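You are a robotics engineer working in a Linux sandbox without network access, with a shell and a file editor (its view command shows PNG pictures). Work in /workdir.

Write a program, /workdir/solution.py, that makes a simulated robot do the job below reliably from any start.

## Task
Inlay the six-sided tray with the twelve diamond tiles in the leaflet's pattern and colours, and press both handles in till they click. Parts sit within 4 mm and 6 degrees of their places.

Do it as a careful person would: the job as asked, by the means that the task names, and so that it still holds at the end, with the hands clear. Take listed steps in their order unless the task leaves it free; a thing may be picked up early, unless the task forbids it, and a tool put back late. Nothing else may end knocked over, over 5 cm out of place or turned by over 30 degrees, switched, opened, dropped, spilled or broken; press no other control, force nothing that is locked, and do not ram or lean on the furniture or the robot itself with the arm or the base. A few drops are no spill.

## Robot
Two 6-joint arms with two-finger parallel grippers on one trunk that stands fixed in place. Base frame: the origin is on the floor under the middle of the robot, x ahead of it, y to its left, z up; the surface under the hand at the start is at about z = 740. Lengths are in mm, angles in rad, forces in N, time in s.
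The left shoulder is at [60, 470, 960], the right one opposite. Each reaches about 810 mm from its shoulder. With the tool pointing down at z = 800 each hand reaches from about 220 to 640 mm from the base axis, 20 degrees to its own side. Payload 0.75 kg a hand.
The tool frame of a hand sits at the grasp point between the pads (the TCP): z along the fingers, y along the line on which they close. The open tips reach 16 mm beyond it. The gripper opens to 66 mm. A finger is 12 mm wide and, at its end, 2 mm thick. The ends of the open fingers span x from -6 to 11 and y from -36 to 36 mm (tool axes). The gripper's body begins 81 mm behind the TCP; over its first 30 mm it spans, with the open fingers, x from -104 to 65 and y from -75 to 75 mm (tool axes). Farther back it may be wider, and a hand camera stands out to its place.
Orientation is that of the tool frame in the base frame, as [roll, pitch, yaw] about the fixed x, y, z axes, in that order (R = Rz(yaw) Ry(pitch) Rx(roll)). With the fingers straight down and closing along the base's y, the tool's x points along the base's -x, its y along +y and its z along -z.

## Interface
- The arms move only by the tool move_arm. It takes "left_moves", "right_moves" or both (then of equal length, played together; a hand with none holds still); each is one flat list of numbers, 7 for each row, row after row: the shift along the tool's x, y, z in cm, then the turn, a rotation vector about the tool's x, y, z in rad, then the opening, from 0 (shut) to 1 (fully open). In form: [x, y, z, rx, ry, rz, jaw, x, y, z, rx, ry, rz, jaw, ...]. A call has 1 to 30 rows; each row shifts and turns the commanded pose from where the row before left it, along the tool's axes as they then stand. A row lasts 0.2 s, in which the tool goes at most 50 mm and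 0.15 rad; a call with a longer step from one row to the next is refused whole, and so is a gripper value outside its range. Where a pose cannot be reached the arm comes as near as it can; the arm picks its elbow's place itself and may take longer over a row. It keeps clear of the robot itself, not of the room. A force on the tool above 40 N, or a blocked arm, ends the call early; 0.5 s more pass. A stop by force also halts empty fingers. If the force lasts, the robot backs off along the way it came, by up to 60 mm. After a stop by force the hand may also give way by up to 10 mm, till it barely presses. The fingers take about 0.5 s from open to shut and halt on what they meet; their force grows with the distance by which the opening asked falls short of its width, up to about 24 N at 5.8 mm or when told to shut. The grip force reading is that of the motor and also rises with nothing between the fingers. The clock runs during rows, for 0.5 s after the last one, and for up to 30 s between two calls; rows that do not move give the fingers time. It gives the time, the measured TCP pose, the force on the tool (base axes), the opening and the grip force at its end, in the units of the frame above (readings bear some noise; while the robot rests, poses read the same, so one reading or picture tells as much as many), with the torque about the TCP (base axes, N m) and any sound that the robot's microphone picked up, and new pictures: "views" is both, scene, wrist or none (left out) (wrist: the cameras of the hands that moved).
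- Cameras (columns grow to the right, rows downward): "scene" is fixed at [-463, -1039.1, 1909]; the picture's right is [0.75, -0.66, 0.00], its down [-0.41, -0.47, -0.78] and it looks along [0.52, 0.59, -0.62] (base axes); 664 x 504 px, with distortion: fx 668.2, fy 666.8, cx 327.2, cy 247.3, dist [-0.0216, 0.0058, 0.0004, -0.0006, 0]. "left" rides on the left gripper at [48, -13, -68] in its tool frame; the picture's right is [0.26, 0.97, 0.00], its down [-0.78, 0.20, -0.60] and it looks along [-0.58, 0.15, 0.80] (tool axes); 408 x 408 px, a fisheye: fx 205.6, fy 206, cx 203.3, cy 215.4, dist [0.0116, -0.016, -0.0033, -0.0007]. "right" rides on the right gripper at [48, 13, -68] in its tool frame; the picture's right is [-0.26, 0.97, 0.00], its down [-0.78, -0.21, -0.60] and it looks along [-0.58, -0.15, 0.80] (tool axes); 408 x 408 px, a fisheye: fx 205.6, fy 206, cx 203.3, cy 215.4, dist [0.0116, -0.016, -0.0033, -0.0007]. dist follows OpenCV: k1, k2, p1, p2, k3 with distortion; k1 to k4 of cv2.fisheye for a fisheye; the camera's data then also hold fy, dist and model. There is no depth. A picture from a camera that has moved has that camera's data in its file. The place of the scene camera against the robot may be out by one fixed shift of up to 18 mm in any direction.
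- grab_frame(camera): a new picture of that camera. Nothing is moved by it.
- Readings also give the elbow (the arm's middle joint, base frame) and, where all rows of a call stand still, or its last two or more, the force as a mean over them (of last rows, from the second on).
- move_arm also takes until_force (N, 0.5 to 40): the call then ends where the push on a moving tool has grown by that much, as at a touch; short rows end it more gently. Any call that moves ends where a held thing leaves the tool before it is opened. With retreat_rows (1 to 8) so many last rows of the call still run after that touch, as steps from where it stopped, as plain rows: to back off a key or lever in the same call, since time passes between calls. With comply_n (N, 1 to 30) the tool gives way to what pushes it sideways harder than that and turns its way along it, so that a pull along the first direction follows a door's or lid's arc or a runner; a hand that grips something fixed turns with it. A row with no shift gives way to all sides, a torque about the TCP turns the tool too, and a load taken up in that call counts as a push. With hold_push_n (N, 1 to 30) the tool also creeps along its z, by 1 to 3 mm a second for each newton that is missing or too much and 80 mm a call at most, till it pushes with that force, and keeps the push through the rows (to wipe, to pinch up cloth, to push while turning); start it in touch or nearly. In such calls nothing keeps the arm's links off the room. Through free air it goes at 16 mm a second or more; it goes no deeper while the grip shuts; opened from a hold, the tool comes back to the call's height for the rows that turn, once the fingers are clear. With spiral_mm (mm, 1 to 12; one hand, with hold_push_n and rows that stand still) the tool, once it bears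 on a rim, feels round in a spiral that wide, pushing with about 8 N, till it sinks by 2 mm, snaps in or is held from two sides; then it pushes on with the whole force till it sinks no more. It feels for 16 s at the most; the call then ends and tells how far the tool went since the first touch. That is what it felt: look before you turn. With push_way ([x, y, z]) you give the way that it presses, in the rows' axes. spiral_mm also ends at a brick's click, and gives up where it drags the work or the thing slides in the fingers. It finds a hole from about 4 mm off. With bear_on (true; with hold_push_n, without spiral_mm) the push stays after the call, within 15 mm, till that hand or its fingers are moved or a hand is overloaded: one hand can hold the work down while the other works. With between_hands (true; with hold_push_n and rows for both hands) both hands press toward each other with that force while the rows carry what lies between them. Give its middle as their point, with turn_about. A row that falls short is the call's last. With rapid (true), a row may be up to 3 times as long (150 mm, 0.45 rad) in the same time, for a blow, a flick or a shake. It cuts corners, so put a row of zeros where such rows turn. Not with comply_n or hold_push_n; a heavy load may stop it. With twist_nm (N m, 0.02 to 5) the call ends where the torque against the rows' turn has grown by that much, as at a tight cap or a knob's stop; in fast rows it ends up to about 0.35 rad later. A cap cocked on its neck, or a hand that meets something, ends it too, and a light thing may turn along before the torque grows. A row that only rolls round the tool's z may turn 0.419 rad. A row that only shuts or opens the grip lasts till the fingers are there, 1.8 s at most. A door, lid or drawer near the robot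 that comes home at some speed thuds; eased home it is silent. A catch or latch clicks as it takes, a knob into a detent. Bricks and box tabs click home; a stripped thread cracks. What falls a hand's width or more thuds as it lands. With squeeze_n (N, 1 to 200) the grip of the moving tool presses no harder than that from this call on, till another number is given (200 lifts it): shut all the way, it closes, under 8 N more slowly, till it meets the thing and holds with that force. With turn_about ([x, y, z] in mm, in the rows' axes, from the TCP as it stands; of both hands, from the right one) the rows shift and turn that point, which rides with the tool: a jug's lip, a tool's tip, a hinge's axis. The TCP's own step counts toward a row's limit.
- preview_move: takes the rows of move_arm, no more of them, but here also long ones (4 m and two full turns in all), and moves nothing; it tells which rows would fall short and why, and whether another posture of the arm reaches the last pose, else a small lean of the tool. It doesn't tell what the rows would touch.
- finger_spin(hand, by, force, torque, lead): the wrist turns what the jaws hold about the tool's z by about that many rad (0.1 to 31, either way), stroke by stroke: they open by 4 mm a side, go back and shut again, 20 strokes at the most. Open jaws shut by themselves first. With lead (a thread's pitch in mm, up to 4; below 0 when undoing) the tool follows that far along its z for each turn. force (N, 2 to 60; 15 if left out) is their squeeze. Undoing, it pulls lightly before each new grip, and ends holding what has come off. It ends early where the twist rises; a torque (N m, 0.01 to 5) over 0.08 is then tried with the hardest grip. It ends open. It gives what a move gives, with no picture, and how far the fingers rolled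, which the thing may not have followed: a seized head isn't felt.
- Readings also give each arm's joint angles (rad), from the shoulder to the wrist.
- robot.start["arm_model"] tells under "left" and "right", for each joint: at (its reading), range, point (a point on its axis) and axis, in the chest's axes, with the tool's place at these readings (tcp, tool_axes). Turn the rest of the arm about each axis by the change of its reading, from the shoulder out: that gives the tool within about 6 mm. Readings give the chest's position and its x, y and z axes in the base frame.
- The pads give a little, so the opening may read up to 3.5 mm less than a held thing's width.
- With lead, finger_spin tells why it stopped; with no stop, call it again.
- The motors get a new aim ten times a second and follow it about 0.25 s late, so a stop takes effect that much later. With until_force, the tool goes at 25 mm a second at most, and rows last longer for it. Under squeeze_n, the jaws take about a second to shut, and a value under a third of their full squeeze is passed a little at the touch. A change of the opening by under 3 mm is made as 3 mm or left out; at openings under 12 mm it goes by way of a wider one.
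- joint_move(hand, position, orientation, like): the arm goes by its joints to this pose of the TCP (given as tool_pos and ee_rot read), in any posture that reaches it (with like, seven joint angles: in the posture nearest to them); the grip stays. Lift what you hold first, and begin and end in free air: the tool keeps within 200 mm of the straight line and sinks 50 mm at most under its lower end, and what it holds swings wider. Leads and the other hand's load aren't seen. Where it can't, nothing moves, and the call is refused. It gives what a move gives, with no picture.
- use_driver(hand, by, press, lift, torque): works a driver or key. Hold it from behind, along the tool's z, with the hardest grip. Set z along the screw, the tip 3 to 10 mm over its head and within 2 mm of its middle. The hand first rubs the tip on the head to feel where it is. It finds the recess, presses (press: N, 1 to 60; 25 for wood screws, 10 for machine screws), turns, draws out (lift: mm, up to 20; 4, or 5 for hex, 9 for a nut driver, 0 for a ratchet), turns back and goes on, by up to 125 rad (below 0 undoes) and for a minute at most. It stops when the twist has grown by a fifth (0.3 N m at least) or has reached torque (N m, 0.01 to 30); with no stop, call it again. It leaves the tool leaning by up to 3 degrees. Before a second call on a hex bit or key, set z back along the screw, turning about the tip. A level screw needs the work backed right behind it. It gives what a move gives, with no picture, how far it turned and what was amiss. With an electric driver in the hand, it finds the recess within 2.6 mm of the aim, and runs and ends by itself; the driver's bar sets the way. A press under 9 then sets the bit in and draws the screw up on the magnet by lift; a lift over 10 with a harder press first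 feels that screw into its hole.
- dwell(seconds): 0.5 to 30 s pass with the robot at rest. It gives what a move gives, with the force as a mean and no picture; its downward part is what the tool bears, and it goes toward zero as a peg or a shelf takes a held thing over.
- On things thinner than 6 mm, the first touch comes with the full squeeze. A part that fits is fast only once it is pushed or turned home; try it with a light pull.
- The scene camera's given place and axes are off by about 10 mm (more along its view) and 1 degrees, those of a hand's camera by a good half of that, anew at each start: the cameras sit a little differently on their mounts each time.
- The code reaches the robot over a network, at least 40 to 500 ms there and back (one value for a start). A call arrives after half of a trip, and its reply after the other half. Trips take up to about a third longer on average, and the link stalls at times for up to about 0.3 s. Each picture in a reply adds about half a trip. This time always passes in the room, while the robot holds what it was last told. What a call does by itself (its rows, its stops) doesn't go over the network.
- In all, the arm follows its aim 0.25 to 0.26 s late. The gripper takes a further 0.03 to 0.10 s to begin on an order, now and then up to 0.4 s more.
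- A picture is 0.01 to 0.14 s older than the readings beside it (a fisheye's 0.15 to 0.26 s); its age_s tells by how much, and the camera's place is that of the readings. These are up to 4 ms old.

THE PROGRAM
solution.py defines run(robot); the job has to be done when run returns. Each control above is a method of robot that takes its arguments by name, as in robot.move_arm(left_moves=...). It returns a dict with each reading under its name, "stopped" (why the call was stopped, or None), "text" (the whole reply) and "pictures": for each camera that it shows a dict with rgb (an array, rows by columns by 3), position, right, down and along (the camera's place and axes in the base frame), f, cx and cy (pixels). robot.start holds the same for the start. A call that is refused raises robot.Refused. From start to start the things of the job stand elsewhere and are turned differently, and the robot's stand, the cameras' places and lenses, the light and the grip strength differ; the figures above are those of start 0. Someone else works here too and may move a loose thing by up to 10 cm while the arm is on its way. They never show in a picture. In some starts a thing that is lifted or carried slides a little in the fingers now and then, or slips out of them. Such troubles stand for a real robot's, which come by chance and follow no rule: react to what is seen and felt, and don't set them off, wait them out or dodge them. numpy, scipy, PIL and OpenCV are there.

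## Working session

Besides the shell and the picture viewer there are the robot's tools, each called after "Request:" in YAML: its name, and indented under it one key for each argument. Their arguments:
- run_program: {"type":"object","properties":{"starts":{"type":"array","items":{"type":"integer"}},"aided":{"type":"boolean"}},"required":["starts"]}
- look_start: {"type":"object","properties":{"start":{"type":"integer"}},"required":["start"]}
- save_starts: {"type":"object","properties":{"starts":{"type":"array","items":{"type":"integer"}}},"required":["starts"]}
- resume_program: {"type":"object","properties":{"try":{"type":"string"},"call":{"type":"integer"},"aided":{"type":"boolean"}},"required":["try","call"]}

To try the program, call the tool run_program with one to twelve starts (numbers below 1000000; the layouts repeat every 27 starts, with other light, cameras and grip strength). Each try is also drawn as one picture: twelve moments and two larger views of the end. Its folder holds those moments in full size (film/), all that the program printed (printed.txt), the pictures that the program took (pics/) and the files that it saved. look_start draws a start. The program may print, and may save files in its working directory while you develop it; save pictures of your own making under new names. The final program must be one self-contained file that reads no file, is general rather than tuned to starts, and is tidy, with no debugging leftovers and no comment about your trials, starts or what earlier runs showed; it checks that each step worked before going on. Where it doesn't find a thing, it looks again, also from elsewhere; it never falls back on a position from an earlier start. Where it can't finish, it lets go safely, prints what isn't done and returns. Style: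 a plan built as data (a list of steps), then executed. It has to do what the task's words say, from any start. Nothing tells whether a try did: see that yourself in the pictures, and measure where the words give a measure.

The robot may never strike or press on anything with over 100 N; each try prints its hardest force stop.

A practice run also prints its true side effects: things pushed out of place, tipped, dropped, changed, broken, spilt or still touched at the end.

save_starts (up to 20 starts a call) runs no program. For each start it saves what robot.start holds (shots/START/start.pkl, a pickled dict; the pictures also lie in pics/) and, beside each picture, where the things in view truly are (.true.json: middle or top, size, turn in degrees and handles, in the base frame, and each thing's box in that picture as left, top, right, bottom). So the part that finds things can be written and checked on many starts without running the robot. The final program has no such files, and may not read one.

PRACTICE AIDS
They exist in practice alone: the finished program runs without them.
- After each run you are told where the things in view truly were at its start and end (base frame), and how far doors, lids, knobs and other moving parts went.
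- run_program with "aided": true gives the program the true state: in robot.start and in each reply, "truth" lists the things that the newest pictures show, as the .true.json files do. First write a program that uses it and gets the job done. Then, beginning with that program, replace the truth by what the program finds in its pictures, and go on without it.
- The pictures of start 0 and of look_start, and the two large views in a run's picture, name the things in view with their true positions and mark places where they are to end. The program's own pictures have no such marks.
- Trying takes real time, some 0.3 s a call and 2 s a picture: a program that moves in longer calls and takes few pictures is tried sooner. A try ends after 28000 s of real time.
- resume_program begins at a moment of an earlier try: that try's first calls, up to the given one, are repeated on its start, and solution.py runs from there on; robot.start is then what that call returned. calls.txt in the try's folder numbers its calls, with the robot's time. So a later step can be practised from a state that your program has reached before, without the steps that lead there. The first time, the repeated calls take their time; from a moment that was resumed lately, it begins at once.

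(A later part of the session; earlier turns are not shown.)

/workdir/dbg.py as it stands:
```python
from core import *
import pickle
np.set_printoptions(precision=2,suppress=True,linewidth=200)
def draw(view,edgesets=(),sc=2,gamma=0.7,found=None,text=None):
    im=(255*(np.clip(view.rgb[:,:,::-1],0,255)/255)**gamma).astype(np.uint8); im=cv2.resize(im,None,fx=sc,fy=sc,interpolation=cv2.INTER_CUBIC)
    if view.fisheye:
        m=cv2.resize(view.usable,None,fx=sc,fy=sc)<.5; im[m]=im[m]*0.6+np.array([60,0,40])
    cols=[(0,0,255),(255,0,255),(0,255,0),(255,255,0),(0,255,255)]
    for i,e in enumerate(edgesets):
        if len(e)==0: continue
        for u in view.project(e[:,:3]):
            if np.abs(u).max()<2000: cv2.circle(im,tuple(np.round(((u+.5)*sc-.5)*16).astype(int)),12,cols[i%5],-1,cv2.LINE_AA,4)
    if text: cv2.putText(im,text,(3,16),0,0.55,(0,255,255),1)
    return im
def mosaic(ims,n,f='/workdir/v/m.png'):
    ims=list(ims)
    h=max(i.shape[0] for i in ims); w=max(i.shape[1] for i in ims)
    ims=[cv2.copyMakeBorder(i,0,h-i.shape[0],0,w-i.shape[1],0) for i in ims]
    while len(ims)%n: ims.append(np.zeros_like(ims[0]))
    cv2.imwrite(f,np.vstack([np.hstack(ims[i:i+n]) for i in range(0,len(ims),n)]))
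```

```bash
cd /workdir && cat src/i_job.py
```

```text
# ---------------------------------------------------------------- the work

NEAR_ENOUGH, BEST_PLACE = 512.0, 475.0          # for the tray's middle, if the hands are to reach all of it
SEATED, SEATING_FORCE = 0.9, 2.5                # how far outward of its slot's middle a tile bears on its neighbours
LEAST_SLACK = 0.7                               # on each side of a tile that is to go into its slot


class Job(Bench):
    """The skills of the job. Each step first sees whether it is needed, so it can be done over."""

    first_place = None

    # ---- taking up and putting down

    def pick(self, carry):
        """Takes up a thing; tells False if it lay otherwise than the carry was planned for."""
        thing, arm, grip, planned = carry.thing, carry.arm, carry.grip, carry.thing.T
        arm.open()
        self.travel(arm, backed(planned @ grip.T, 65))
        if not self.refind(thing, self.look(arm)):
            arm.shun()
            self.find_again(thing)
            return False
        if np.greater(apart(thing.T, planned), (8, 7)).any():
            return False
        arm.open(grip.opening)
        arm.go(backed(thing.T @ grip.T, 22), 20)
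        seen = thing.T
        if not self.refind(thing, self.look(arm)) or np.greater(apart(thing.T, seen), (6, 7)).any():
            thing.T = seen
            return self.give_up(arm)
        arm.go(backed(thing.T @ grip.T, 8), 10)
        T, relief = thing.T @ grip.T, self.relief(thing)
        miss = arm.go(raised(T, max(0, 0.5 - relief.clearance(T[None], hand_parts(grip.opening))[0])), 6, free=False)
        if miss[2] < -4.5:
            return self.give_up(arm)
        if isinstance(thing, Handle) and relief.clearance(T[None], hand_parts(grip.opening))[0] < 2:
            arm.set_jaw(grip.width + 4)
            arm.go(raised(T, -2.5), 3, free=False)
        width = arm.set_jaw(0)
        if not grip.width - 5 < width < grip.width + 3:
            arm.set_jaw(max(grip.opening, width + 6))
            return self.give_up(arm)
        arm.load, arm.grip, thing.home = thing, inv(thing.T) @ arm.tool(), None
        arm.go(raised(arm.tool(), 45), 12, via=[raised(arm.tool(), 12)])
        return True

    def give_up(self, arm):
        arm.shun()
        self.back_off(arm)
        return False

    def back_off(self, arm, distance=45):
        arm.go(backed(arm.tool(), distance), 15)

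    def let_go(self, arm):
        arm.load.T = arm.tool() @ inv(arm.grip)
        arm.load = None
        arm.set_jaw(arm.reading("width") + 9)

    def put_down(self, arm, goal=None, margin=0.0):
        """Lays the held thing on the bare board, if possible so that it can go on to the goal from there."""
        thing, width = arm.load, arm.reading("width")
        holds = [(0.0, arm, Grip(arm.grip, width, width + 9, 0.0))]
        carry = Ways(self, thing, goal).relay(holds) or Ways(self, thing).relay(holds)
        if carry is None:
            raise Trouble(f"there is no room to put the {thing} down")
        T = raised(carry.goal @ arm.grip, margin)
        self.travel(arm, raised(T, 35))
        arm.go(raised(T, 8), 12)
        arm.go(T, 6, free=False)
        self.let_go(arm)
        self.back_off(arm)
        if abs(carry.goal[2, 2] - thing.LYING[2, 2]) > 0.05:
            self.find_again(thing)

    def shift(self, carry, goal=None):
        """Moves a thing to a better spot on the board; tells whether it could be taken up."""
        if not self.pick(carry):
            return False
        self.look(carry.arm)
        self.put_down(carry.arm, goal)
        return True

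    def clear_away(self, things):
        """Moves one of the things to a free spot; tells whether any can be moved."""
        carry = cheapest(Ways(self, thing).relay() for thing in things)
        if carry and self.shift(carry):
            carry.thing.moves += 1
        return carry is not None

    def fetch(self, stuff, goal):
        """Gets a loose thing into a hand that can bring it to the goal, by way of the board if need be."""
        for _ in range(12):
            loose = [thing for thing in self.things if thing.home is None]
            things = [thing for thing in loose if thing.stuff == stuff]
            if self.clear_away([thing for thing in loose if thing.in_tray and thing not in things]):
                continue
            ways = [Ways(self, thing, goal) for thing in [thing for thing in things if thing.in_tray] or things]
            carry = cheapest(way.direct() for way in ways)
            relay = None if carry else cheapest(way.relay() for way in ways)
            if carry and self.pick(carry):
                return carry
            if relay:
                self.shift(relay, goal)
            elif not carry and not self.clear_away([other for other in loose if any(
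                    0 < np.linalg.norm(other.place - way.thing.place) < 110 for way in ways)]):
                raise Trouble(f"no {stuff} part can be brought to its place")
        raise Trouble(f"no {stuff} part could be taken up")

    def empty_hands(self):
        for arm in self.arms:
            if arm.load and arm.reading("width") < 3:
                arm.load = None
            if not arm.load and arm.jaw == 0:
                arm.set_jaw(arm.reading("width") + 9)
            if arm.tool()[2, 3] < 840:
                self.back_off(arm) if arm.synced else arm.sync(backed(arm.tool(), 45))
            if arm.load:
                self.put_down(arm, margin=4.0)

    def stand_clear(self):
        self.empty_hands()
        for arm in self.arms:
            arm.open()
            self.park(arm)

    # ---- the board

    def line_up(self, choices, opening):
        """Lets both hands down, each to the easiest of its choice of poses in the tray's frame."""
        goals = {}
        for arm in self.arms:
            goals[arm] = inv(self.rig.tray) @ easiest([arm], self.rig.tray @ np.array(choices(arm.side)))[1]
            self.look_at(arm, apply(self.rig.tray, [0, 130 * arm.side, RIM_TOP]), 170, heading=0.0, aside=-0.6 * arm.side)
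        for arm, local in goals.items():
            arm.open(opening)
            arm.go(raised(self.rig.tray @ local, 45), 25)
            self.look(arm)
            for height in (24, 14):
                arm.go(raised(self.rig.tray @ local, height), 10)
            if arm.go(self.rig.tray @ local, 6, free=False)[2] < -5:
                raise Trouble("a hand has come down on something")

    def haul(self, way, distance):
        """Moves both hands along a straight way with as much force as that takes, bearing a little toward each other."""
        starts, forces, gone = [arm.tool() for arm in self.arms], np.zeros(2), np.zeros(2)
        for _ in range(10 + int(distance / 5)):
            goals = [shifted(start, min(gone.min() + 10, distance) * way) for start in starts]
            self.rig.play({arm: arm.rows_for(goal, 4, push=force * (way - [0, 0.15 * arm.side, 0]))
                           for arm, goal, force in zip(self.arms, goals, forces)})
            misses = np.array([offset(goal, arm.tool())[:3] for arm, goal in zip(self.arms, goals)])
            forces = np.clip(forces + 0.3 * (misses @ way - 2), 0, 16)
            before, gone = gone, np.array([offset(arm.tool(), start)[:3] @ way for arm, start in zip(self.arms, starts)])
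            self.rig.state[:2] += (gone - before).min() * way[:2]
            log('HAUL', gone.round(1), forces.round(0).tolist(), misses.round(1).tolist(), [arm.reading('wrist_force') for arm in self.arms])
            if gone.min() > distance - 4 or np.abs(misses).max() > 18:
                break
        self.rig.play({arm: arm.rows_for(arm.tool(), 4) for arm in self.arms})

    def draw_board(self):
        """Draws the board nearer by the tray's lugs if the tray's far side is out of reach."""
        self.first_place = self.rig.tray[:3, 3] if self.first_place is None else self.first_place
        if self.rig.tray[0, 3] < NEAR_ENOUGH:
            return
        for _ in range(8):
            if not self.clear_away([thing for thing in self.things if thing.in_tray or thing.on_table()]):
                break
        self.line_up(lambda side: [grip_pose(tool_axes(0, lean * DEG), np.array([-43, side * (RIM_IN + LUG_OUT) / 2, RIM_TOP]), -UP, 8)
                                   for lean in range(0, 36, 5)], 56)
        if max(abs(arm.set_jaw(0) - (LUG_OUT - RIM_IN)) for arm in self.arms) > 4.5:
            raise Trouble("the tray's lugs were missed")
        self.haul(np.array([-1.0, 0, 0]), self.rig.tray[0, 3] - BEST_PLACE)
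        self.empty_hands()
        self.find_tray_again()
        self.survey()
        if self.rig.tray[0, 3] > NEAR_ENOUGH:
            raise Trouble("the board has not come near enough")

    def return_board(self):
        """Pushes the board back by the near ends of the tray's lugs."""
        if self.first_place is None or self.first_place[0] - self.rig.tray[0, 3] < 25:
            return
        way = np.array([1.0, 0, 0])
        self.line_up(lambda side: [pushing_pose(tool_axes(0, 30 * DEG), np.array([-LUG_HALF, side * (RIM_OUT + 10), LUG_TOP]),
                                                way, 9)], 0)
        self.haul(way, self.first_place[0] - self.rig.tray[0, 3] + STANDOFF + 6)
        for arm in self.arms:
            arm.go(shifted(arm.tool(), (-12, 0, 45)), 15, via=[shifted(arm.tool(), (-12, 0, 5))])
        self.find_tray_again()
        if self.first_place[0] - self.rig.tray[0, 3] > 25:
            raise Trouble("the board has not gone back far enough")

    # ---- the tiles

    def lay_tile(self, slot):
        """Has a tile of the leaflet's colour lie well in this slot."""
        self.tidy_tray()
        if not self.at_home(slot):
            self.make_room(slot)
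            self.set_tile(slot)
            self.tidy_tray()
        if not self.at_home(slot):
            raise Trouble("the tile does not lie flat in its slot")

    def entry(self, slot):
        return easiest_entry(slot, [thing.kept for thing in self.things if thing.home in SLOTS])

    def set_tile(self, slot):
        """Lowers a tile into its slot where it has most room, and pushes it outward against its neighbours."""
        rig = self.rig
        carry = self.fetch(self.scheme[lie_of(slot)], raised(rig.tray @ slot_pose(slot), 8))
        arm, tile, turned = carry.arm, carry.thing, inv(rig.tray) @ carry.goal
        entry, room = self.entry(slot)
        log('ROOM', round(room, 1), offset(entry, slot_pose(slot))[:2].round(1))

        def hand_at(local, height):
            return raised(rig.tray @ twin_near(local, turned), height) @ arm.grip

        def lowest():
            return -apply(arm.grip, np.vstack(both_fingers(FINGER_END, TILE_WIDTH)))[:, 2].min()
        self.travel(arm, hand_at(entry, 50))
        self.sight_tray(arm)
        arm.go(hand_at(entry, 24), 10)
        for attempt in range(8):
            aim = shifted(entry, 0.35 * (attempt // 2) * rot_z(2.4 * attempt)[0])
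            self.look(arm)
            arm.go(hand_at(aim, 16), 6)
            miss = arm.go(hand_at(aim, lowest() - 0.5), 4, free=False)
            self.look(arm)
            sunk = TILE_THICK - (tile.kept[2, 3] - TILE_LEVEL)
            log('SINK', round(sunk, 1), 'of', round(TILE_THICK - lowest(), 1), offset(tile.kept, twin_near(entry, turned))[:2].round(1), (offset(tile.kept, twin_near(entry, turned))[3:] / DEG).round(1))
            if sunk > max(2.0, 0.5 * (TILE_THICK - lowest())):
                break
            arm.go(hand_at(entry, 22), 8, free=False)
        else:
            raise Trouble("the tile does not go into its slot")
        for turn in (0, 30, -30) if is_outer(slot) else (0, 0):
            push = SEATING_FORCE * (rig.tray[:3, :3] @ rot_z((slot + turn) * DEG))[:, 0]
            height = lowest() + 0.8 + np.clip(0.7 * miss[2], -1.5, 5)
            miss = arm.go(hand_at(slot_pose(slot, SEATED), height), 3, free=False, push=push)
        arm.go(arm.tool(), free=False)
        self.let_go(arm)
        tile.T = rig.tray @ twin_near(slot_pose(slot, SEATED), turned)
        self.look_over(arm, tile)

    def look_over(self, arm, tile):
        """Takes the hand up from a tile in the tray and sees how that and its neighbours now lie."""
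        self.back_off(arm, 50)
        arm.set_jaw(JAW_OPEN)
        view = self.sight_tray(arm)
        for other in self.lying(tile):
            if other.home in SLOTS and np.linalg.norm(other.place - tile.place) < 70:
                self.refind(other, view)
        if not self.refind(tile, view):
            tile.home = None
            self.find_again(tile)
            self.note_homes()

    def sight_tray(self, arm):
        view = self.look(arm)
        if not view.has_tray:
            raise Trouble("the tray cannot be made out")
        return view

    def shove(self, tile, slot, way=None):
        """Pushes a tile toward its slot's outer end with the shut fingers, by the side that suits best."""
        def lack():
            return (self.rig.tray @ slot_pose(slot, SEATED))[:3, 3] - tile.place
        shove = best_shove(self, tile, lack() * [1, 1, 0] if way is None else way)
        if shove is None or tile.shoves >= 8:
            return
        arm, T, way = shove
        tile.shoves += 1
        beside = inv(tile.T) @ T
        arm.open()
        self.travel(arm, backed(T, 55))
        if not self.refind(tile, self.look(arm)):
            raise Trouble(f"a {tile} does not lie as it did")
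        arm.set_jaw(0)
        T = tile.T @ beside
        for height in (22, 12):
            arm.go(raised(T, height), 10)
        if arm.go(T, 6, free=False)[2] > -4:
            T = shifted(T, (lack() @ way + STANDOFF) * way)
            arm.go(T, 2, free=False)
            arm.go(T, 2, free=False, push=SEATING_FORCE * way)
            arm.go(shifted(arm.tool(), -3 * way), 3, free=False)
        self.look_over(arm, tile)

    def tidy_tray(self):
        """Pushes the tiles that are nearly in their slots right into them."""
        for tile in self.tiles_in_tray():
            for _ in range(4):
                slot = self.slot_near(tile, 25, 30)
                if slot is None or is_inlaid(tile) or tile.home is None and Ways(self, tile).relay():
                    break
                self.shove(tile, slot)

    def make_room(self, slot):
        """Pushes the neighbours of a slot that is too narrow away from it, the worst first."""
        def outward(tile):
            normals = at_height(side_normals(outline_of(tile.kept)), 0)
            return normals[np.argmax(normals @ (tile.kept - slot_pose(slot))[:3, 3])]
        tiles = [self.at_home(other) for other in neighbours_of(slot) if self.at_home(other)]
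        for tile in sorted(tiles, key=lambda tile: outward(tile) @ (tile.kept - slot_pose(tile.home))[:3, 3]):
            if self.entry(slot)[1] < LEAST_SLACK and tile.home is not None:
                self.shove(tile, tile.home, self.rig.tray[:3, :3] @ outward(tile))

    def review_inlay(self):
        """Looks over the laid tiles, and seeks those afresh that no view shows lying well in their slots."""
        doubtful = [thing for thing in self.things if thing.home in SLOTS and not self.burdens(thing)]
        for arm, heading in itertools.product(self.arms, (-45, 0)):
            if doubtful:
                view = self.look_at(arm, apply(self.rig.tray, [-15, 15 * arm.side, RIM_TOP]), 165, heading=heading * arm.side * DEG)
                doubtful = [tile for tile in doubtful if not (view.has_tray and self.refind(tile, view) and is_inlaid(tile))]
        for tile in doubtful:
            tile.home = None
        if doubtful:
            self.survey()

    def check_inlay(self):
        """Looks over the whole pattern and makes good what is amiss."""
        self.review_inlay()
        for slot in SLOTS:
            self.lay_tile(slot)
        if not all(is_inlaid(self.at_home(slot)) for slot in SLOTS):
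            raise Trouble("a tile lies askew")

    # ---- the handles

    def fit_handle(self, hand):
        """Stands a handle in the lug on this hand's side and presses it in till it clicks."""
        if self.at_home(hand):
            return
        side = SIDE[hand]
        handle = next((thing for thing in self.things if isinstance(thing, Handle) and thing.T[2, 2] > 0.9
                       and apart(thing.T, self.rig.tray @ lug_pose(side))[0] < 20), None)
        if handle is None:
            carry = self.fetch("brass", raised(self.rig.tray @ lug_pose(side), 4))
            self.start_peg(carry, side)
            handle = carry.thing
        for _ in range(4):
            pegs = self.pegs_of(handle, side)
            if pegs[:, 2].max() < -4:
                self.press_home(side)
                handle.T, handle.home = self.rig.tray @ lug_pose(side), hand
                return
            free = pegs[:, 2].argmax()
            self.sweep_peg(side, PEG_TIPS[free, 0], pegs[free, 1])
        raise Trouble("the handle's second peg does not drop into its hole")

    def start_peg(self, carry, side):
        """Strokes the held handle's visible peg over its hole till it sinks in, and leaves the handle standing."""
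        arm, rig = carry.arm, self.rig
        seat, end = twin_near(lug_pose(side), inv(rig.tray) @ carry.goal), np.sign(carry.grip.T[0, 0])
        tip, hole = PEG_TIPS[int(end > 0)], apply(seat, [end * HOLE_X, 0, -COLLAR_DEPTH])
        outward = unit((hole - apply(inv(rig.tray), shoulder(arm.hand))) * [1, 1, 0])

        def aim(along, across, height):
            at = hole + along * outward + across * np.cross(UP, outward) + height * UP
            T = rig.tray @ pose(at, seat[:3, :3] @ rot_y(end * 4 * DEG)) @ pose(-tip) @ arm.grip
            if self.relief().clearance(T[None], hand_parts(20))[0] < height - 1:
                raise Trouble("the handle has turned too far in the fingers")
            return T
        self.travel(arm, raised(carry.goal @ carry.grip.T, 40))
        for height in (22, 12):
            self.sight_tray(arm)
            arm.go(aim(-2, 0, height), 10)
        self.sight_tray(arm)
        for across in (0, 0, 0, 0.8, -0.8, 0, 1.5, -1.5, 0, 0.8, -0.8, 0):
            arm.go(aim(-2.5, across, 7), 10)
            arm.go(aim(-2.5, across, 3), 5)
            arm.go(aim(2, across, -6), 1.5, free=False, via=[aim(-2.5, across, -4)])
            view = self.sight_tray(arm)
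            eye, at = apply(inv(rig.tray), [view.T[:3, 3], apply(arm.load.T, tip)]) - hole
            to_surface = (eye - at) * at[2] / (at[2] - eye[2])
            log('STROKE', across, view.n, at.round(1), (at + to_surface).round(1))
            if at[2] < -2.8 and np.linalg.norm(at[:2]) < 4:
                arm.go(aim(0, 0, -8), 2, free=False)
                self.let_go(arm)
                arm.go(raised(arm.tool() @ pose((0, 0, -40)), 45), 10, via=[arm.tool() @ pose((0, 0, -25))])
                return
            arm.grip = inv(shifted(arm.load.T, rig.tray[:3, :3] @ to_surface)) @ arm.tool()
            arm.go(raised(arm.tool(), 6), 5, free=False)
        raise Trouble("the handle's peg does not find its hole")

    def pegs_of(self, handle, side):
        """Looks from two sides at a handle on its lug: where its pegs' tips are against their holes."""
        arm, place = self.arms[side < 0], apply(self.rig.tray @ lug_pose(side), -12 * UP)
        views = [self.look_at(arm, place, 135, heading=-side * 80 * DEG, leans=(38, 30, 20)),
                 self.look_at(arm, place, 135, heading=-side * 20 * DEG)]
        seat = self.rig.tray @ lug_pose(side)
        starts = [seat] + [seat @ pose(tip, rot_z(yaw * DEG) @ rot_y(np.sign(tip[0]) * 7 * DEG)) @ pose(-tip)
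                           for tip in PEG_TIPS for yaw in (-8, -3, 3, 8)]
        fit = max((handle.fit(views, T, spread(2, 4), solids=self.hiding(handle, place)) for T in starts), key=lambda f: f.merit)
        if not (handle.trusts(fit) and all(view.has_tray for view in views)):
            raise Trouble("the handle does not stand on its lug")
        handle.T = fit.T
        return apply(inv(seat) @ fit.T, PEG_TIPS) - PEG_TIPS * [1, 1, 0] + COLLAR_DEPTH * UP

    def sweep_peg(self, side, x, astray):
        """Shoves the free leg of a standing handle sideways over its hole, into which it drops by its weight."""
        tray = self.rig.tray
        arm, T = easiest([self.arms[side < 0]], [
            tray @ grip_pose(rot_x(-side * tilt * DEG) @ tool_axes(0, lean * DEG), np.array([x, side * HOLE_Y, LUG_TOP + 5]), -UP, 0)
            for lean in range(0, 31, 5) for tilt in (0, 6)])
        over_leg, across = shifted(T, astray * tray[:3, 1]), math.copysign(1, astray) * tray[:3, 1]
        arm.open(36)
        self.travel(arm, raised(over_leg, 55))
        self.look(arm)
        arm.go(shifted(over_leg, 2 * across), 10, via=[raised(over_leg, 20)])
        arm.set_jaw(2 * COLLAR_RADIUS + 4)
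        arm.go(shifted(T, 4 * across), 1.2, free=False, via=[shifted(T, -5.5 * across)])
        arm.set_jaw(36)
        arm.go(raised(T, 55), 15)

    def press_home(self, side):
        """Bears ever harder on the middle of a handle's bar with the shut fingers till a click is heard."""
        top = pose(BAR_RADIUS * UP)
        arm, T = easiest([self.arms[side < 0]], [
            self.rig.tray @ lug_pose(side) @ top @ grip_pose(rot_y(-lean * DEG) @ tool_axes(-side * math.pi / 2, 0), np.zeros(3), -UP, 0)
            for lean in range(0, 31, 5)])
        arm.open()
        self.travel(arm, raised(T, 50))
        self.look(arm)
        arm.set_jaw(0)
        arm.go(raised(T, 6), 6, via=[raised(T, 20)])
        clicks = self.rig.clicks
        for force in (0, 7, 13, 18, 21, 24, 27, 29, 31, 33, 35):
            miss = arm.go(T, 2, free=False, push=-force * UP)
            if self.rig.clicks > clicks or np.linalg.norm(miss[:3]) > 6 or arm.reading("wrist_force")[2] > 36:
                break
        arm.go(raised(T, 50), 12, free=False, via=[raised(T, 5)])
        if self.rig.clicks == clicks:
            raise Trouble("the handle has not clicked")


def is_inlaid(tile):
    """Whether a tile lies flat in its slot, with something to spare of what the task allows."""
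    if tile is None or tile.home is None:
        return False
    miss = offset(twin_near(tile.kept, slot_pose(tile.home)), slot_pose(tile.home))
    return np.linalg.norm(miss[:2]) < 3.4 and abs(miss[2]) < 2.8 and np.linalg.norm(miss[3:]) < 5 * DEG


# ---------------------------------------------------------------- the plan

Step = namedtuple("Step", "name skill arguments vital")
PLAN = [Step("find the tray and read the leaflet", "get_ready", (), True),
        Step("find the tiles and the handles", "survey", (), False),
        Step("bring the tray within reach", "draw_board", (), False),
        *[Step(f"lay the tile at {slot} degrees", "lay_tile", (slot,), False) for slot in SLOTS],
        Step("see that all the tiles lie in their places", "check_inlay", (), False),
        *[Step(f"press the {hand} handle in", "fit_handle", (hand,), False) for hand in HANDS],
        Step("see that the tiles still lie in their places", "check_inlay", (), False),
        Step("put the board back", "return_board", (), False),
        Step("take the hands clear", "stand_clear", (), False)]
RECOVERY = [Step("empty the hands", "empty_hands", (), True),
            Step("find the tray again", "find_tray_again", (), False),
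            Step("find the loose things again", "survey", (), False),
            Step("look over the laid tiles", "review_inlay", (), False)]
ATTEMPTS = 9


def works(job, step):
    try:
        getattr(job, step.skill)(*step.arguments)
    except Trouble as trouble:
        print(f"{step.name}: {trouble}")
        for arm in job.arms:
            arm.shun()
        return False
    return True


def carry_out(job, step):
    """Tries a step till it has worked, and recovers from each setback; tells whether it did."""
    for arm in job.arms:
        arm.shunned.clear()
    for _ in range(ATTEMPTS):
        if works(job, step):
            return True
        for remedy in RECOVERY[:1] if step.vital else RECOVERY:
            any(works(job, remedy) for _ in range(3 if remedy.vital else 1))
    return False


def run(robot):
    job, undone = Job(robot), []
    for number, step in enumerate(PLAN):
        if not carry_out(job, step):
            undone += PLAN[number:] if step.vital else [step]
            if step.vital:
                break
    print("Not done: " + "; ".join(step.name for step in undone) if undone else "Done.")
```

```bash
cd /workdir && cat src/g_bench.py
```

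```text
# ---------------------------------------------------------------- the work place

LEAST_ROOM = 0.08                   # joint room that a planned pose has to leave


def backed(T, distance):
    """The hand drawn back as nearly upward as the plane of its fingers allows."""
    return shifted(T, distance * unit(UP - T[2, 1] * T[:3, 1]))


class Bench:
    """What is known of the board and the things on it, and the means to look at them."""

    def __init__(self, robot):
        self.rig = Rig(robot)
        self.arms, self.things = self.rig.arms, []
        self.leaflet = self.scheme = None

    @property
    def board(self):
        return self.rig.tray @ pose((-TRAY_ON_BOARD, 0, 0))

    def lying(self, *without):
        """The things that no hand holds."""
        return [thing for thing in self.things if thing not in without + tuple(arm.load for arm in self.arms)]

    def relief(self, *without):
        faces = [face for thing in self.lying(*without) for face in thing.faces()]
        faces += fixture_faces(self.board, self.rig.tray)
        return Relief(faces + ([] if self.leaflet is None else leaflet_faces(self.leaflet)))

    def solids_near(self, place, reach, *without):
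        return [solid for thing in self.lying(*without) if np.linalg.norm(thing.place - place) < reach
                for solid in thing.solids()]

    def hiding(self, thing, place):
        """The solids that may hide a part of a thing at this place."""
        by_tray = np.linalg.norm(place - self.rig.tray[:3, 3]) < 220
        return self.solids_near(place, 130, thing) + [placed(solid, self.rig.tray) for solid in TRAY_SOLIDS if by_tray]

    def at_home(self, home):
        return next((thing for thing in self.things if thing.home == home), None)

    def slot_near(self, tile, shift, turn):
        """The free slot of its colour that a tile is this near to; an inner one counts once it is walled in."""
        for slot in SLOTS:
            if (self.scheme[lie_of(slot)] == tile.stuff and self.at_home(slot) in (None, tile)
                    and np.less(apart(twin_near(tile.kept, slot_pose(slot)), slot_pose(slot)), (shift, turn)).all()
                    and (is_outer(slot) or all(self.at_home(other) for other in neighbours_of(slot)[:2]))):
                return slot
        return None

    def tiles_in_tray(self):
        """The tiles in the tray, the outermost first."""
        tiles = [thing for thing in self.lying() if isinstance(thing, Tile) and thing.in_tray]
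        return sorted(tiles, key=lambda tile: -np.linalg.norm(tile.kept[:2, 3]))

    def note_homes(self):
        """A tile that lies flat on the tray's floor, about in a slot, belongs there."""
        for tile in self.tiles_in_tray():
            flat = abs(tile.kept[2, 3] - TILE_LEVEL) < 3.5 and tile.kept[2, 2] > math.cos(6 * DEG)
            tile.home = self.slot_near(tile, 15, 20) if flat else None

    def burdens(self, thing):
        """The things that lie on this one."""
        points = apply(thing.T, thing.POINTS)
        return [other for other in self.lying(thing) if np.linalg.norm(other.place - thing.place) < 110
                and other.place[2] > thing.place[2] + 2
                and (Relief(other.faces()).height(points) > thing.place[2] + 6).sum() > 3]

    def arm_near(self, place):
        return min(self.arms, key=lambda arm: np.linalg.norm(place - shoulder(arm.hand)))

    # ---- getting about

    def park_pose(self, arm):
        return pose((340, 470 * arm.side, 980), tool_axes(0, 0))

    def park(self, arm):
        if apart(arm.tool(), self.park_pose(arm))[0] > 60:
            self.travel(arm, self.park_pose(arm))

    def travel(self, arm, goal):
        """Takes a hand to a pose in free air by the lowest way that is clear; the other hand gives room."""
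        other, = [a for a in self.arms if a is not arm]
        if not arm.synced:
            arm.sync(raised(arm.tool(), 40))
        if np.linalg.norm(goal[:2, 3] - other.tool()[:2, 3]) < 420 and apart(goal, self.park_pose(arm))[0] > 1:
            self.park(other)
        relief, parts, start = self.relief(), hand_parts(max(arm.jaw, arm.reading("width"))), arm.tool()
        if arm.load:
            parts.append((apply(inv(arm.grip), arm.load.POINTS), 10, np.max(arm.load.RADII)))
        parts, solve = [(points, 10, below) for points, _, below in parts], arm.solver()
        for level in (0, 830, 860, 900, 950, 1000):
            first, last = (raised(T, max(0, level - T[2, 3])) for T in (start, goal))
            if min(joint_room(solve(first)), joint_room(solve(last))) < -0.01:
                continue
            way = np.array([arm.tool(q) for q in arm.path_between(solve(first), solve(last), 15)])
            if relief.clearance(way, parts).min() > 8:
                break
        else:
            first, last = self.park_pose(arm), raised(goal, 30)
            arm.go(raised(start, 30), 20)
        for T in [T for T, end in ((first, start), (last, goal)) if apart(T, end)[0] > 1] + [goal]:
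            arm.go(T, 40)

    def viewpoint(self, arm, point, distance, aside=0.0, heading=None, leans=(0, 10, 20, 30, 38)):
        """A pose from which the hand's camera sees a point from about this far, clear of the fingers."""
        solve, relief = arm.solver(), self.relief()
        radial = math.atan2(*(point - shoulder(arm.hand))[1::-1])
        axes = [tool_axes(radial if heading is None else heading, lean * DEG) for lean in leans]
        poses = [pose(point - R @ (arm.mount[:3, 3] + farther * distance * unit([-0.2, aside, 1])), R)
                 for farther in (1, 1.25, 1.6, 2) for R in axes]
        for T in sorted(poses, key=arm.troubles_near):
            if joint_room(solve(T)) > LEAST_ROOM and relief.clearance(T[None], hand_parts(JAW_OPEN))[0] > 20:
                return T
        raise Trouble("there is no place to look from")

    # ---- looking

    def look(self, arm):
        """A picture, from which the grip on a held thing and the arm's errors are brought up to date."""
        view = arm.look()
        if arm.load:
            self.check_grip(view)
            self.mask(view)
        view.has_tray = self.calibrate(view)
        self.mask(view)
        return view

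    def look_at(self, arm, point, distance, **manner):
        arm.open()
        self.travel(arm, self.viewpoint(arm, point, distance, **manner))
        return self.look(arm)

    def mask(self, view):
        arm = view.arm
        if arm.load:
            arm.load.T = arm.tool() @ inv(arm.grip)
            for part in arm.load.parts():
                view.cover(part)

    def calibrate(self, view, starts=None):
        """Learns from the tray, if the view shows enough of it, where the hand is against it."""
        tray = self.rig.tray
        solids = self.solids_near(tray[:3, 3], 200) + [placed(TILE_HALO, tile.T) for tile in self.tiles_in_tray()]
        if np.linalg.norm(view.T[:3, 3] - tray[:3, 3]) > 450:
            return False
        if len(shown_edges(view, moved_edges(TRAY_EDGES, tray), solids)) < 50:
            return False
        view.fit = fit = fit_tray(self.rig, view, solids, starts)
        if fit.share < 0.62 or fit.met < 40:
            return False
        self.rig.learn_from(view, fit)
        return True

    def check_grip(self, view):
        """Measures how the held thing lies in the fingers."""
        arm = view.arm
        thing, tool = arm.load, arm.tool()
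        if arm.reading("width") < min(grip.width for grip in thing.GRIPS) - 5:
            raise Trouble(f"the {thing} has slipped out of the fingers")
        expected, info = tool @ inv(arm.grip), spread((4, 1, 3), (6, 6, 3), tool)
        solids = self.hiding(thing, expected[:3, 3])
        fit = thing.fit([view], expected, info, (8, 5, 3, 2, 2), solids)
        for wide in (0.6, 1.5):
            if thing.trusts(fit) and fit.share > thing.SURE_SHARE:
                break
            sizes = wide * np.array(thing.SLIP)
            guess, _ = search(lambda poses: thing.match([view], tool @ poses), [inv(arm.grip)], sizes, 400, 12)
            starts = tool @ scattered(np.array([guess] * 16), sizes * np.repeat([0.3, 0.7], 3), np.random.default_rng(0))
            fits = [thing.fit([view], T, spread((3, 1.5, 3), 6, tool), solids=solids) for T in [tool @ guess, *starts]]
            fit = max(fit, *fits, key=lambda f: f.merit + 100 * thing.match([view], f.T[None])[0])
        if not thing.trusts(fit):
            raise Trouble(f"the {thing} cannot be made out in the fingers")
        arm.grip = inv(fit.T) @ tool

    def find_tray(self, arm):
        """Looks at the tray from close by, wherever it may have got to."""
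        arm.open()
        for distance, heading in ((230, -60), (260, -35), (300, -15)):
            self.travel(arm, self.viewpoint(arm, apply(self.rig.tray, [0, 40 * arm.side, 15]), distance,
                                            heading=heading * arm.side * DEG))
            view = arm.look()
            T, _ = spot_tray(view, self.rig.tray[:3, 3], (120, 120))
            if self.calibrate(view, [T, self.rig.tray]) and view.fit.share > 0.75:
                return view
        raise Trouble("the tray was not found")

    def find_tray_again(self):
        self.rig.unsettle_tray(10, 2)
        self.find_tray(self.arms[0])

    def get_ready(self):
        """Measures the cameras and the arms, finds the tray and reads the leaflet."""
        rig, spots = self.rig, []
        for arm in sorted(self.arms, key=lambda arm: -abs(arm.tool()[1, 3])):
            arm.sync(self.park_pose(arm))
        outlook = {arm: pose((430, 150 * arm.side, 1000), tool_axes(-30 * arm.side * DEG, 10 * DEG)) for arm in self.arms}
        for arm in self.arms:
            views = [arm.look()]
            for T in (shifted(outlook[arm], (-20, 130 * arm.side, 0)), outlook[arm]):
                self.travel(arm, T)
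                views.append(arm.look())
            if fit_mount(arm, views).share < 0.6:
                raise Trouble(f"the {arm.hand} hand's fingers cannot be made out")
            arm.tint = board_tint(views)
            spots.append(spot_tray(views[-1], TRAY_GUESS, (220, 270)))
        T, _ = max(spots, key=lambda spot: spot[1])
        rig.state[:3] = [T[0, 3], T[1, 3], wrap(yaw_of(T), math.pi)]
        rig.unsettle_tray(20, 3)
        views = []
        for arm in self.arms[::-1]:
            self.find_tray(arm)
            self.travel(arm, outlook[arm])
            views.append(self.look(arm))
        self.leaflet, self.scheme, rating = read_leaflet(views, self.board)
        if rating < 0.15:
            raise Trouble("the leaflet could not be read")

    # ---- finding the loose things

    def locate(self, thing, views, place):
        """The best fit, in the first view, of a thing that lies somewhere near a place."""
        best, solids = None, self.hiding(thing, place)
        for T in thing.guesses(views, place, self.relief(thing)):
            fit = thing.fit(views[:1], T, spread(3, 4), solids=solids)
            best = fit if best is None or fit.merit > best.merit else best
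            if thing.trusts(best) and best.share > 0.93:
                break
        return best

    def accept(self, thing, view, fit):
        """Gives a thing its fitted pose; one that lies flat on the board also tells how the hand stands."""
        T = fit.T = twin_near(fit.T, thing.T)
        for lying in twins(thing.LYING):
            level = flat_pose(T[0, 3], T[1, 3], BOARD_TOP, yaw_of(T @ inv(lying))) @ lying
            if (apart(level, T)[1] < 5 and (self.relief(thing).height(apply(level, thing.POINTS), 2) == BOARD_TOP).all()
                    and self.rig.learn_level(view, fit, level)):
                break
        thing.T = fit.T
        self.note_homes()

    def refind(self, thing, view):
        """Fits a thing near its known pose; tells whether it was there."""
        fit = thing.fit([view], thing.T, spread(4, 4), (9, 6, 4, 2.5, 2), self.hiding(thing, thing.place))
        there = thing.trusts(fit) and thing.shows(view, fit.T)
        if there:
            self.accept(thing, view, fit)
        return there

    def places_of(self, thing, views, centre, half):
        """Where the views show a thing's stuff that belongs to no other known thing."""
        others = [other for other in self.lying(thing)
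                  if other.stuff == thing.stuff or isinstance(thing, Tile) and other.home is None]
        for view in views:
            view.arm.frame_mask(view)
            view.cover(hull_points(np.vstack(leaflet_faces(self.leaflet)), 7))
            for part in [part for other in others for part in other.parts()]:
                view.cover(part, grow=2)
        places = seeds(views, thing.stuff, np.r_[centre[:2], BOARD_TOP + 10], half, *thing.SEEDS)
        for view in views:
            view.arm.frame_mask(view)
        return places

    def is_new(self, thing, T):
        """Whether a thing found at this pose is not just another, known one."""
        return all(type(other) is not type(thing) or apart(T, other.T)[0] > 8 for other in self.lying(thing))

    def study(self, thing, place, earlier=()):
        """Looks closely from two sides at a place; tells whether the thing was found about there."""
        arm = self.arm_near(place)
        views = [self.look_at(arm, place, 175, aside=aside) for aside in (0.45, -0.45)][::-1]
        for seed in self.places_of(thing, views, place, (130, 130))[:3]:
            near = best_views(views, seed, 2)
            fit = self.locate(thing, near + best_views(earlier, seed, 2), seed)
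            if fit and thing.trusts(fit) and self.is_new(thing, fit.T):
                thing.T = fit.T
                if near[0] is views[0]:
                    self.accept(thing, near[0], fit)
                return True
        return False

    def find_again(self, thing):
        if not self.study(thing, thing.place):
            raise Trouble(f"a {thing} has gone from its place")

    def survey(self):
        """Finds every loose thing afresh, and looks from further places while one is missing."""
        self.things = [thing for thing in self.things if thing.home is not None]
        wanted = [Tile(self.rig, colour, self.board) for colour in COLOURS for _ in range(4)]
        wanted += [Handle(self.rig, "brass", self.board) for _ in range(2)]
        for thing in self.things:
            wanted.remove(next(other for other in wanted if other.stuff == thing.stuff))
        views = []
        for outlooks in ([(-40, 290, 310), (150, 310, 290), (0, 60, 290)],
                         [(-110, 200, 210), (-110, 400, 210), (40, 420, 210), (190, 400, 210), (120, 220, 210), (0, 50, 200)]):
            for arm in self.arms:
                views += [self.look_at(arm, apply(self.board, [x, y * arm.side, 5]), distance, heading=0.0)
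                          for x, y, distance in outlooks]
            for closely in (False, True):
                tried = []
                for thing in list(wanted):
                    if (closely or isinstance(thing, Tile)) and self.seek(thing, views, closely, tried):
                        self.things.append(thing)
                        self.note_homes()
                        wanted.remove(thing)
            if not wanted:
                return
        raise Trouble("not found: " + ", ".join(map(str, wanted)))

    def seek(self, thing, views, closely, tried):
        """Finds one more thing of a kind: a flat tile in the survey's views, others by a closer look."""
        for place in self.places_of(thing, views, self.board[:3, 3], (270, 530)):
            if any(stuff == thing.stuff and np.linalg.norm(place - p) < 30 for stuff, p in tried):
                continue
            if closely and self.study(thing, place, views):
                return True
            near = best_views(views, place, 2)
            if not closely and near:
                T = next(thing.guesses(near, place, self.relief()))
                fit = thing.fit(near[:1], T, spread((4, 4, 2), (1, 1, 6)), solids=self.solids_near(place, 130))
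                inside = np.abs(apply(inv(self.board), fit.T[:3, 3]))[:2] < np.array(BOARD_HALF) - 10
                if fit.met >= 50 and fit.share > 0.88 and inside.all() and self.is_new(thing, fit.T):
                    thing.T = flat_pose(*fit.T[:2, 3], T[2, 3], yaw_of(fit.T))
                    return True
            tried.append((thing.stuff, place))
        return False
```

```bash
cd /workdir && cat src/h_plan.py; cat show.py
```

```text
# ---------------------------------------------------------------- choosing grips

Carry = namedtuple("Carry", "cost thing arm grip goal")
BARE = Relief([])
STANDOFF = 4.5                      # of the shut fingers from what they are about to push
PUSHER = np.array([p for p in np.vstack(both_fingers(hull_points(FINGER_END, 41), 0)) if p[2] > TIP - 12])


def strain(arm, poses):
    """A cost for having the hand at each pose, which grows toward the end of the arm's reach and with past troubles."""
    room = joint_room(arm.solver()(poses))
    return np.where(room > LEAST_ROOM, 0.03 / np.maximum(room, LEAST_ROOM), np.inf) + 0.3 * arm.troubles_near(poses)


def room_under(relief, poses, opening):
    """How far the hand could sink at these poses; the lower finger of a tilted one may just brush."""
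    return relief.clearance(poses, hand_parts(opening)) + 5 * np.abs(poses[:, 2, 1])


def grip_costs(arm, grips, T, relief):
    """What each grip costs an arm on a thing at this pose; infinite where the hand cannot get there."""
    poses = T @ np.array([grip.T for grip in grips])
    costs = np.maximum(strain(arm, poses), strain(arm, pose(35 * UP) @ poses)) + 0.2 * (1 + poses[:, 2, 2])
    openings = np.array([grip.opening for grip in grips])
    for opening in set(openings):
        chosen = np.isfinite(costs) & (openings == opening)
        if chosen.any():
            gap = room_under(relief, poses[chosen], opening)
            costs[chosen] += np.where(gap > 0, 0.1 * np.exp(-gap), np.inf)
    return costs


class Ways:
    """The ways in which either arm can take a thing where it lies, and bring it to a goal."""

    def __init__(self, bench, thing, goal=None):
        self.bench, self.thing, self.relief = bench, thing, bench.relief(thing)
        own = np.array([grip.cost for grip in thing.GRIPS])
        T = thing.rests(self.relief)(thing.T[None])[0]
        T = T if apart(T, thing.T)[0] < 4 else thing.T
        self.take = {arm: own + 0.3 * thing.moves + grip_costs(arm, thing.GRIPS, T, self.relief)
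                     for arm in bench.arms if thing in bench.lying() and not bench.burdens(thing)}
        own = np.where([grip.fitting for grip in thing.GRIPS], own, np.inf)
        self.goals = [] if goal is None else twins(goal)
        self.bring = {(arm, k): own + 2 * grip_costs(arm, thing.GRIPS, T, self.relief)
                      for arm in bench.arms for k, T in enumerate(self.goals)}

    def direct(self):
        """The best carry straight to the goal, if there is one."""
        carries = []
        for (arm, k), bring in self.bring.items():
            costs = self.take.get(arm, np.inf) + bring
            carries.append(Carry(costs.min(), self.thing, arm, self.thing.GRIPS[costs.argmin()], self.goals[k]))
        return cheapest(carries)

    def free_spots(self):
        """Frames on the bare board in which the thing could lie with room around it."""
        spots = np.array([self.bench.board @ flat_pose(x, y, 0, yaw * DEG)
                          for x in range(-140, 141, 20) for y in range(-380, 381, 20) for yaw in range(0, 360, 15)])
        points = carried(spots @ self.thing.LYING, self.thing.POINTS[::2])
        return spots[(self.relief.height(points, 14) == BOARD_TOP).all(1) & (self.relief.height(points) == BOARD_TOP).all(1)]

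    def lowered(self, grip, shares):
        """The ways to have a held thing on a bare top, as costs and poses: flat, or tilted to spare the hand."""
        for flip, share in itertools.product(twins(np.eye(4)), shares):
            T = self.thing.LYING @ flip
            fingers = (T @ grip.T)[:3, 2]
            tilt = share * math.acos(np.clip(-fingers[2], -1, 1))
            T = self.thing.rests(BARE)(nudged(T, np.r_[0, 0, 0, tilt * unit(np.cross(UP, fingers))])[None])[0]
            lack = -room_under(BARE, (T @ grip.T)[None], grip.opening)[0]
            if lack < 13 * share ** 2:
                yield (tilt / (20 * DEG)) ** 2, raised(T, max(lack, 0) - TABLE_TOP)

    def options_at(self, spots, holds, shares=(0,)):
        """For each spot the best of these holds (cost, arm, grip): its cost, and its arm, grip and the thing's pose."""
        table, options = [], []
        for cost, arm, grip in holds:
            for extra, T in self.lowered(grip, shares) if len([o for o in options if o[0] is arm]) < 90 else ():
                table.append(cost + extra + strain(arm, spots @ (T @ grip.T)))
                options.append((arm, grip, T))
        if not options:
            return np.full(len(spots), np.inf), []
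        return np.min(table, 0), [options[k] for k in np.argmin(table, 0)]

    def holds(self, tables):
        """The usable grips of these tables of costs (by arm), the cheapest first."""
        holds = [(costs[k], arm, self.thing.GRIPS[k]) for arm, costs in tables for k in np.flatnonzero(np.isfinite(costs))]
        return sorted(holds, key=lambda hold: hold[0])

    def relay(self, holds=None):
        """The best carry to a spot on the board from which the goal can be reached, if there is one."""
        spots = self.free_spots()
        if not len(spots):
            return None
        costs, first = self.options_at(spots, holds or self.holds(self.take.items()), (0, 0.35, 0.7, 1))
        hops = [first]
        if len(self.goals):
            onward, second = self.options_at(spots, self.holds((arm, costs) for (arm, _), costs in self.bring.items()))
            costs, hops = costs + onward, [first, second]
        costs = costs + np.linalg.norm(spots[:, :2, 3] - self.thing.place[:2], axis=1) / 4000
        for other in self.bench.lying(self.thing):
            costs = costs + 0.5 * np.exp((60 - np.linalg.norm(spots[:, :2, 3] - other.place[:2], axis=1)) / 25)
        for k in np.argsort(costs)[:min(600, np.isfinite(costs).sum())]:
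            if all(room_under(self.relief, (spots[k] @ T @ grip.T)[None], grip.opening + 4)[0] > -1
                   for _, grip, T in (hop[k] for hop in hops)):
                arm, grip, T = first[k]
                return Carry(costs[k], self.thing, arm, grip, spots[k] @ T)
        return None


def easiest(arms, poses):
    """The arm, and the one of these poses, with which the hand is most upright and has reach to spare."""
    poses = np.array(poses)
    costs = np.array([np.maximum(strain(arm, poses), strain(arm, pose(50 * UP) @ poses)) + 1 + poses[:, 2, 2] for arm in arms])
    if np.isinf(costs.min()):
        raise Trouble("a place is out of reach")
    return arms[costs.min(1).argmin()], poses[costs.min(0).argmin()]


def pushing_pose(R, point, way, depth):
    """The shut hand with axes R, about to push this way on a wall whose top edge runs through the point."""
    T = grip_pose(R, point, -UP, depth)
    ahead = apply(T, PUSHER) - point
    return shifted(T, -((ahead[ahead[:, 2] < 0] @ way).max() + STANDOFF) * way)


def shove_options():
    """The hand's poses from which a tile can be pushed by a side, the directions, and costs; in the tile's frame."""
    options = []
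    for bearing, turn, lean, along in itertools.product((60, 120, 240, 300), range(0, 360, 15), range(0, 41, 8), (0, 7, -7)):
        way, side, _ = rot_z(bearing * DEG).T
        T = pushing_pose(tool_axes((bearing + turn) * DEG, lean * DEG), along * side - TILE_WIDTH / 2 * way, way, 6.5)
        options.append((T, way, 0.3 * (lean / 30) ** 2 + abs(along) / 20 + 0.3 * abs(math.cos(turn * DEG))))
    return [np.array(column) for column in zip(*options)]


SHOVES = shove_options()


def best_shove(bench, tile, way):
    """How to push a tile about this way, if there is room: an arm, its shut hand beside the tile, the direction."""
    poses, ways = tile.T @ SHOVES[0], unit(SHOVES[1] @ tile.T[:3, :3].T * [1, 1, 0])
    costs = SHOVES[2] - 3 * ways @ unit(way)
    costs[(bench.relief(tile).clearance(poses, hand_parts(0)) < 0) | (ways @ unit(way) < 0.3)] = np.inf
    costs = np.array([costs + 2 * np.maximum(strain(arm, poses), strain(arm, pose(45 * UP) @ poses)) for arm in bench.arms])
    if np.isinf(costs.min()):
        return None
    best = costs.min(0).argmin()
    return bench.arms[costs[:, best].argmin()], poses[best], ways[best]


def cheapest(carries):
    return min((carry for carry in carries if carry and np.isfinite(carry.cost)), key=lambda c: c.cost, default=None)


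def outline_of(T):
    return apply(T, at_height(TILE_CORNERS, 0))[:, :2]


def easiest_entry(slot, neighbours):
    """The pose near a slot at which a tile has most room between the rim and these poses of tiles, and that room."""
    aim = slot_pose(slot, 0.0 if is_outer(slot) else 1.2)
    shifts = np.array(list(itertools.product(np.arange(-4, 4.1, 0.25), repeat=2)))
    own = outline_of(aim)
    corners = own + shifts[:, None]
    room = RIM_IN - (corners @ side_normals(hexagon(RIM_IN)).T).max((1, 2))
    for other in map(outline_of, neighbours):
        normals = np.vstack([side_normals(own), side_normals(other)])
        room = np.minimum(room, ((other @ normals.T).min(0) - (corners @ normals.T).max(1)).max(1))
    best = np.argmax(np.minimum(room, 2.2) - 0.1 * np.linalg.norm(shifts, axis=1))
    return shifted(aim, [*shifts[best], 0]), room[best]
import sys,pickle,glob,cv2,numpy as np
from dbg import mosaic
class Lazy(dict):
    def __init__(s,v,d): dict.__init__(s,v); s.d=d
    def __missing__(s,k): return np.load(f"{s.d}/views/{s['n']}.npz")[k]
def loadv(run):
    d=sorted(glob.glob(f'/workdir/runs/*{run}*'))[-1]; return [Lazy(v,d) for v in pickle.load(open(d+'/views.pkl','rb'))]
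def pic(v,sc=1.5,gamma=.75,dots=True):
    im=(255*(v['rgb'][:,:,::-1]/255.)**gamma).astype(np.uint8); im=cv2.resize(im,None,fx=sc,fy=sc,interpolation=cv2.INTER_CUBIC)
    best={}
    for uv,met,sought,kind in v['drawn']:
        key=kind if kind=='tray' else (kind,)+tuple((uv.mean(0)//40).astype(int)) if len(uv) else 0
        if key not in best or met>=best[key][1]: best[key]=(uv,met,sought,kind)
    for i,(uv,met,sought,kind) in enumerate(best.values()):
        for u in uv if dots else []: cv2.circle(im,tuple(np.round(((u+.5)*sc-.5)*16).astype(int)),11,(255,0,255) if kind=='tray' else (0,0,255),-1,cv2.LINE_AA,4)
    cv2.putText(im,f"{v['n']} {v['hand'][0]} "+' '.join(f'{b[1]}/{b[2]}' for b in best.values()),(3,16),0,0.5,(0,255,255),1)
    return im[:int(350*sc)]
if __name__=='__main__':
    V=loadv(sys.argv[1]); ns=[int(x) for x in sys.argv[2].split(',')]; sc=float(sys.argv[3]) if len(sys.argv)>3 else 1.25
    mosaic([pic(V[n],sc,dots=len(sys.argv)<5) for n in ns],min(len(ns),int(1640/408/sc)))
```

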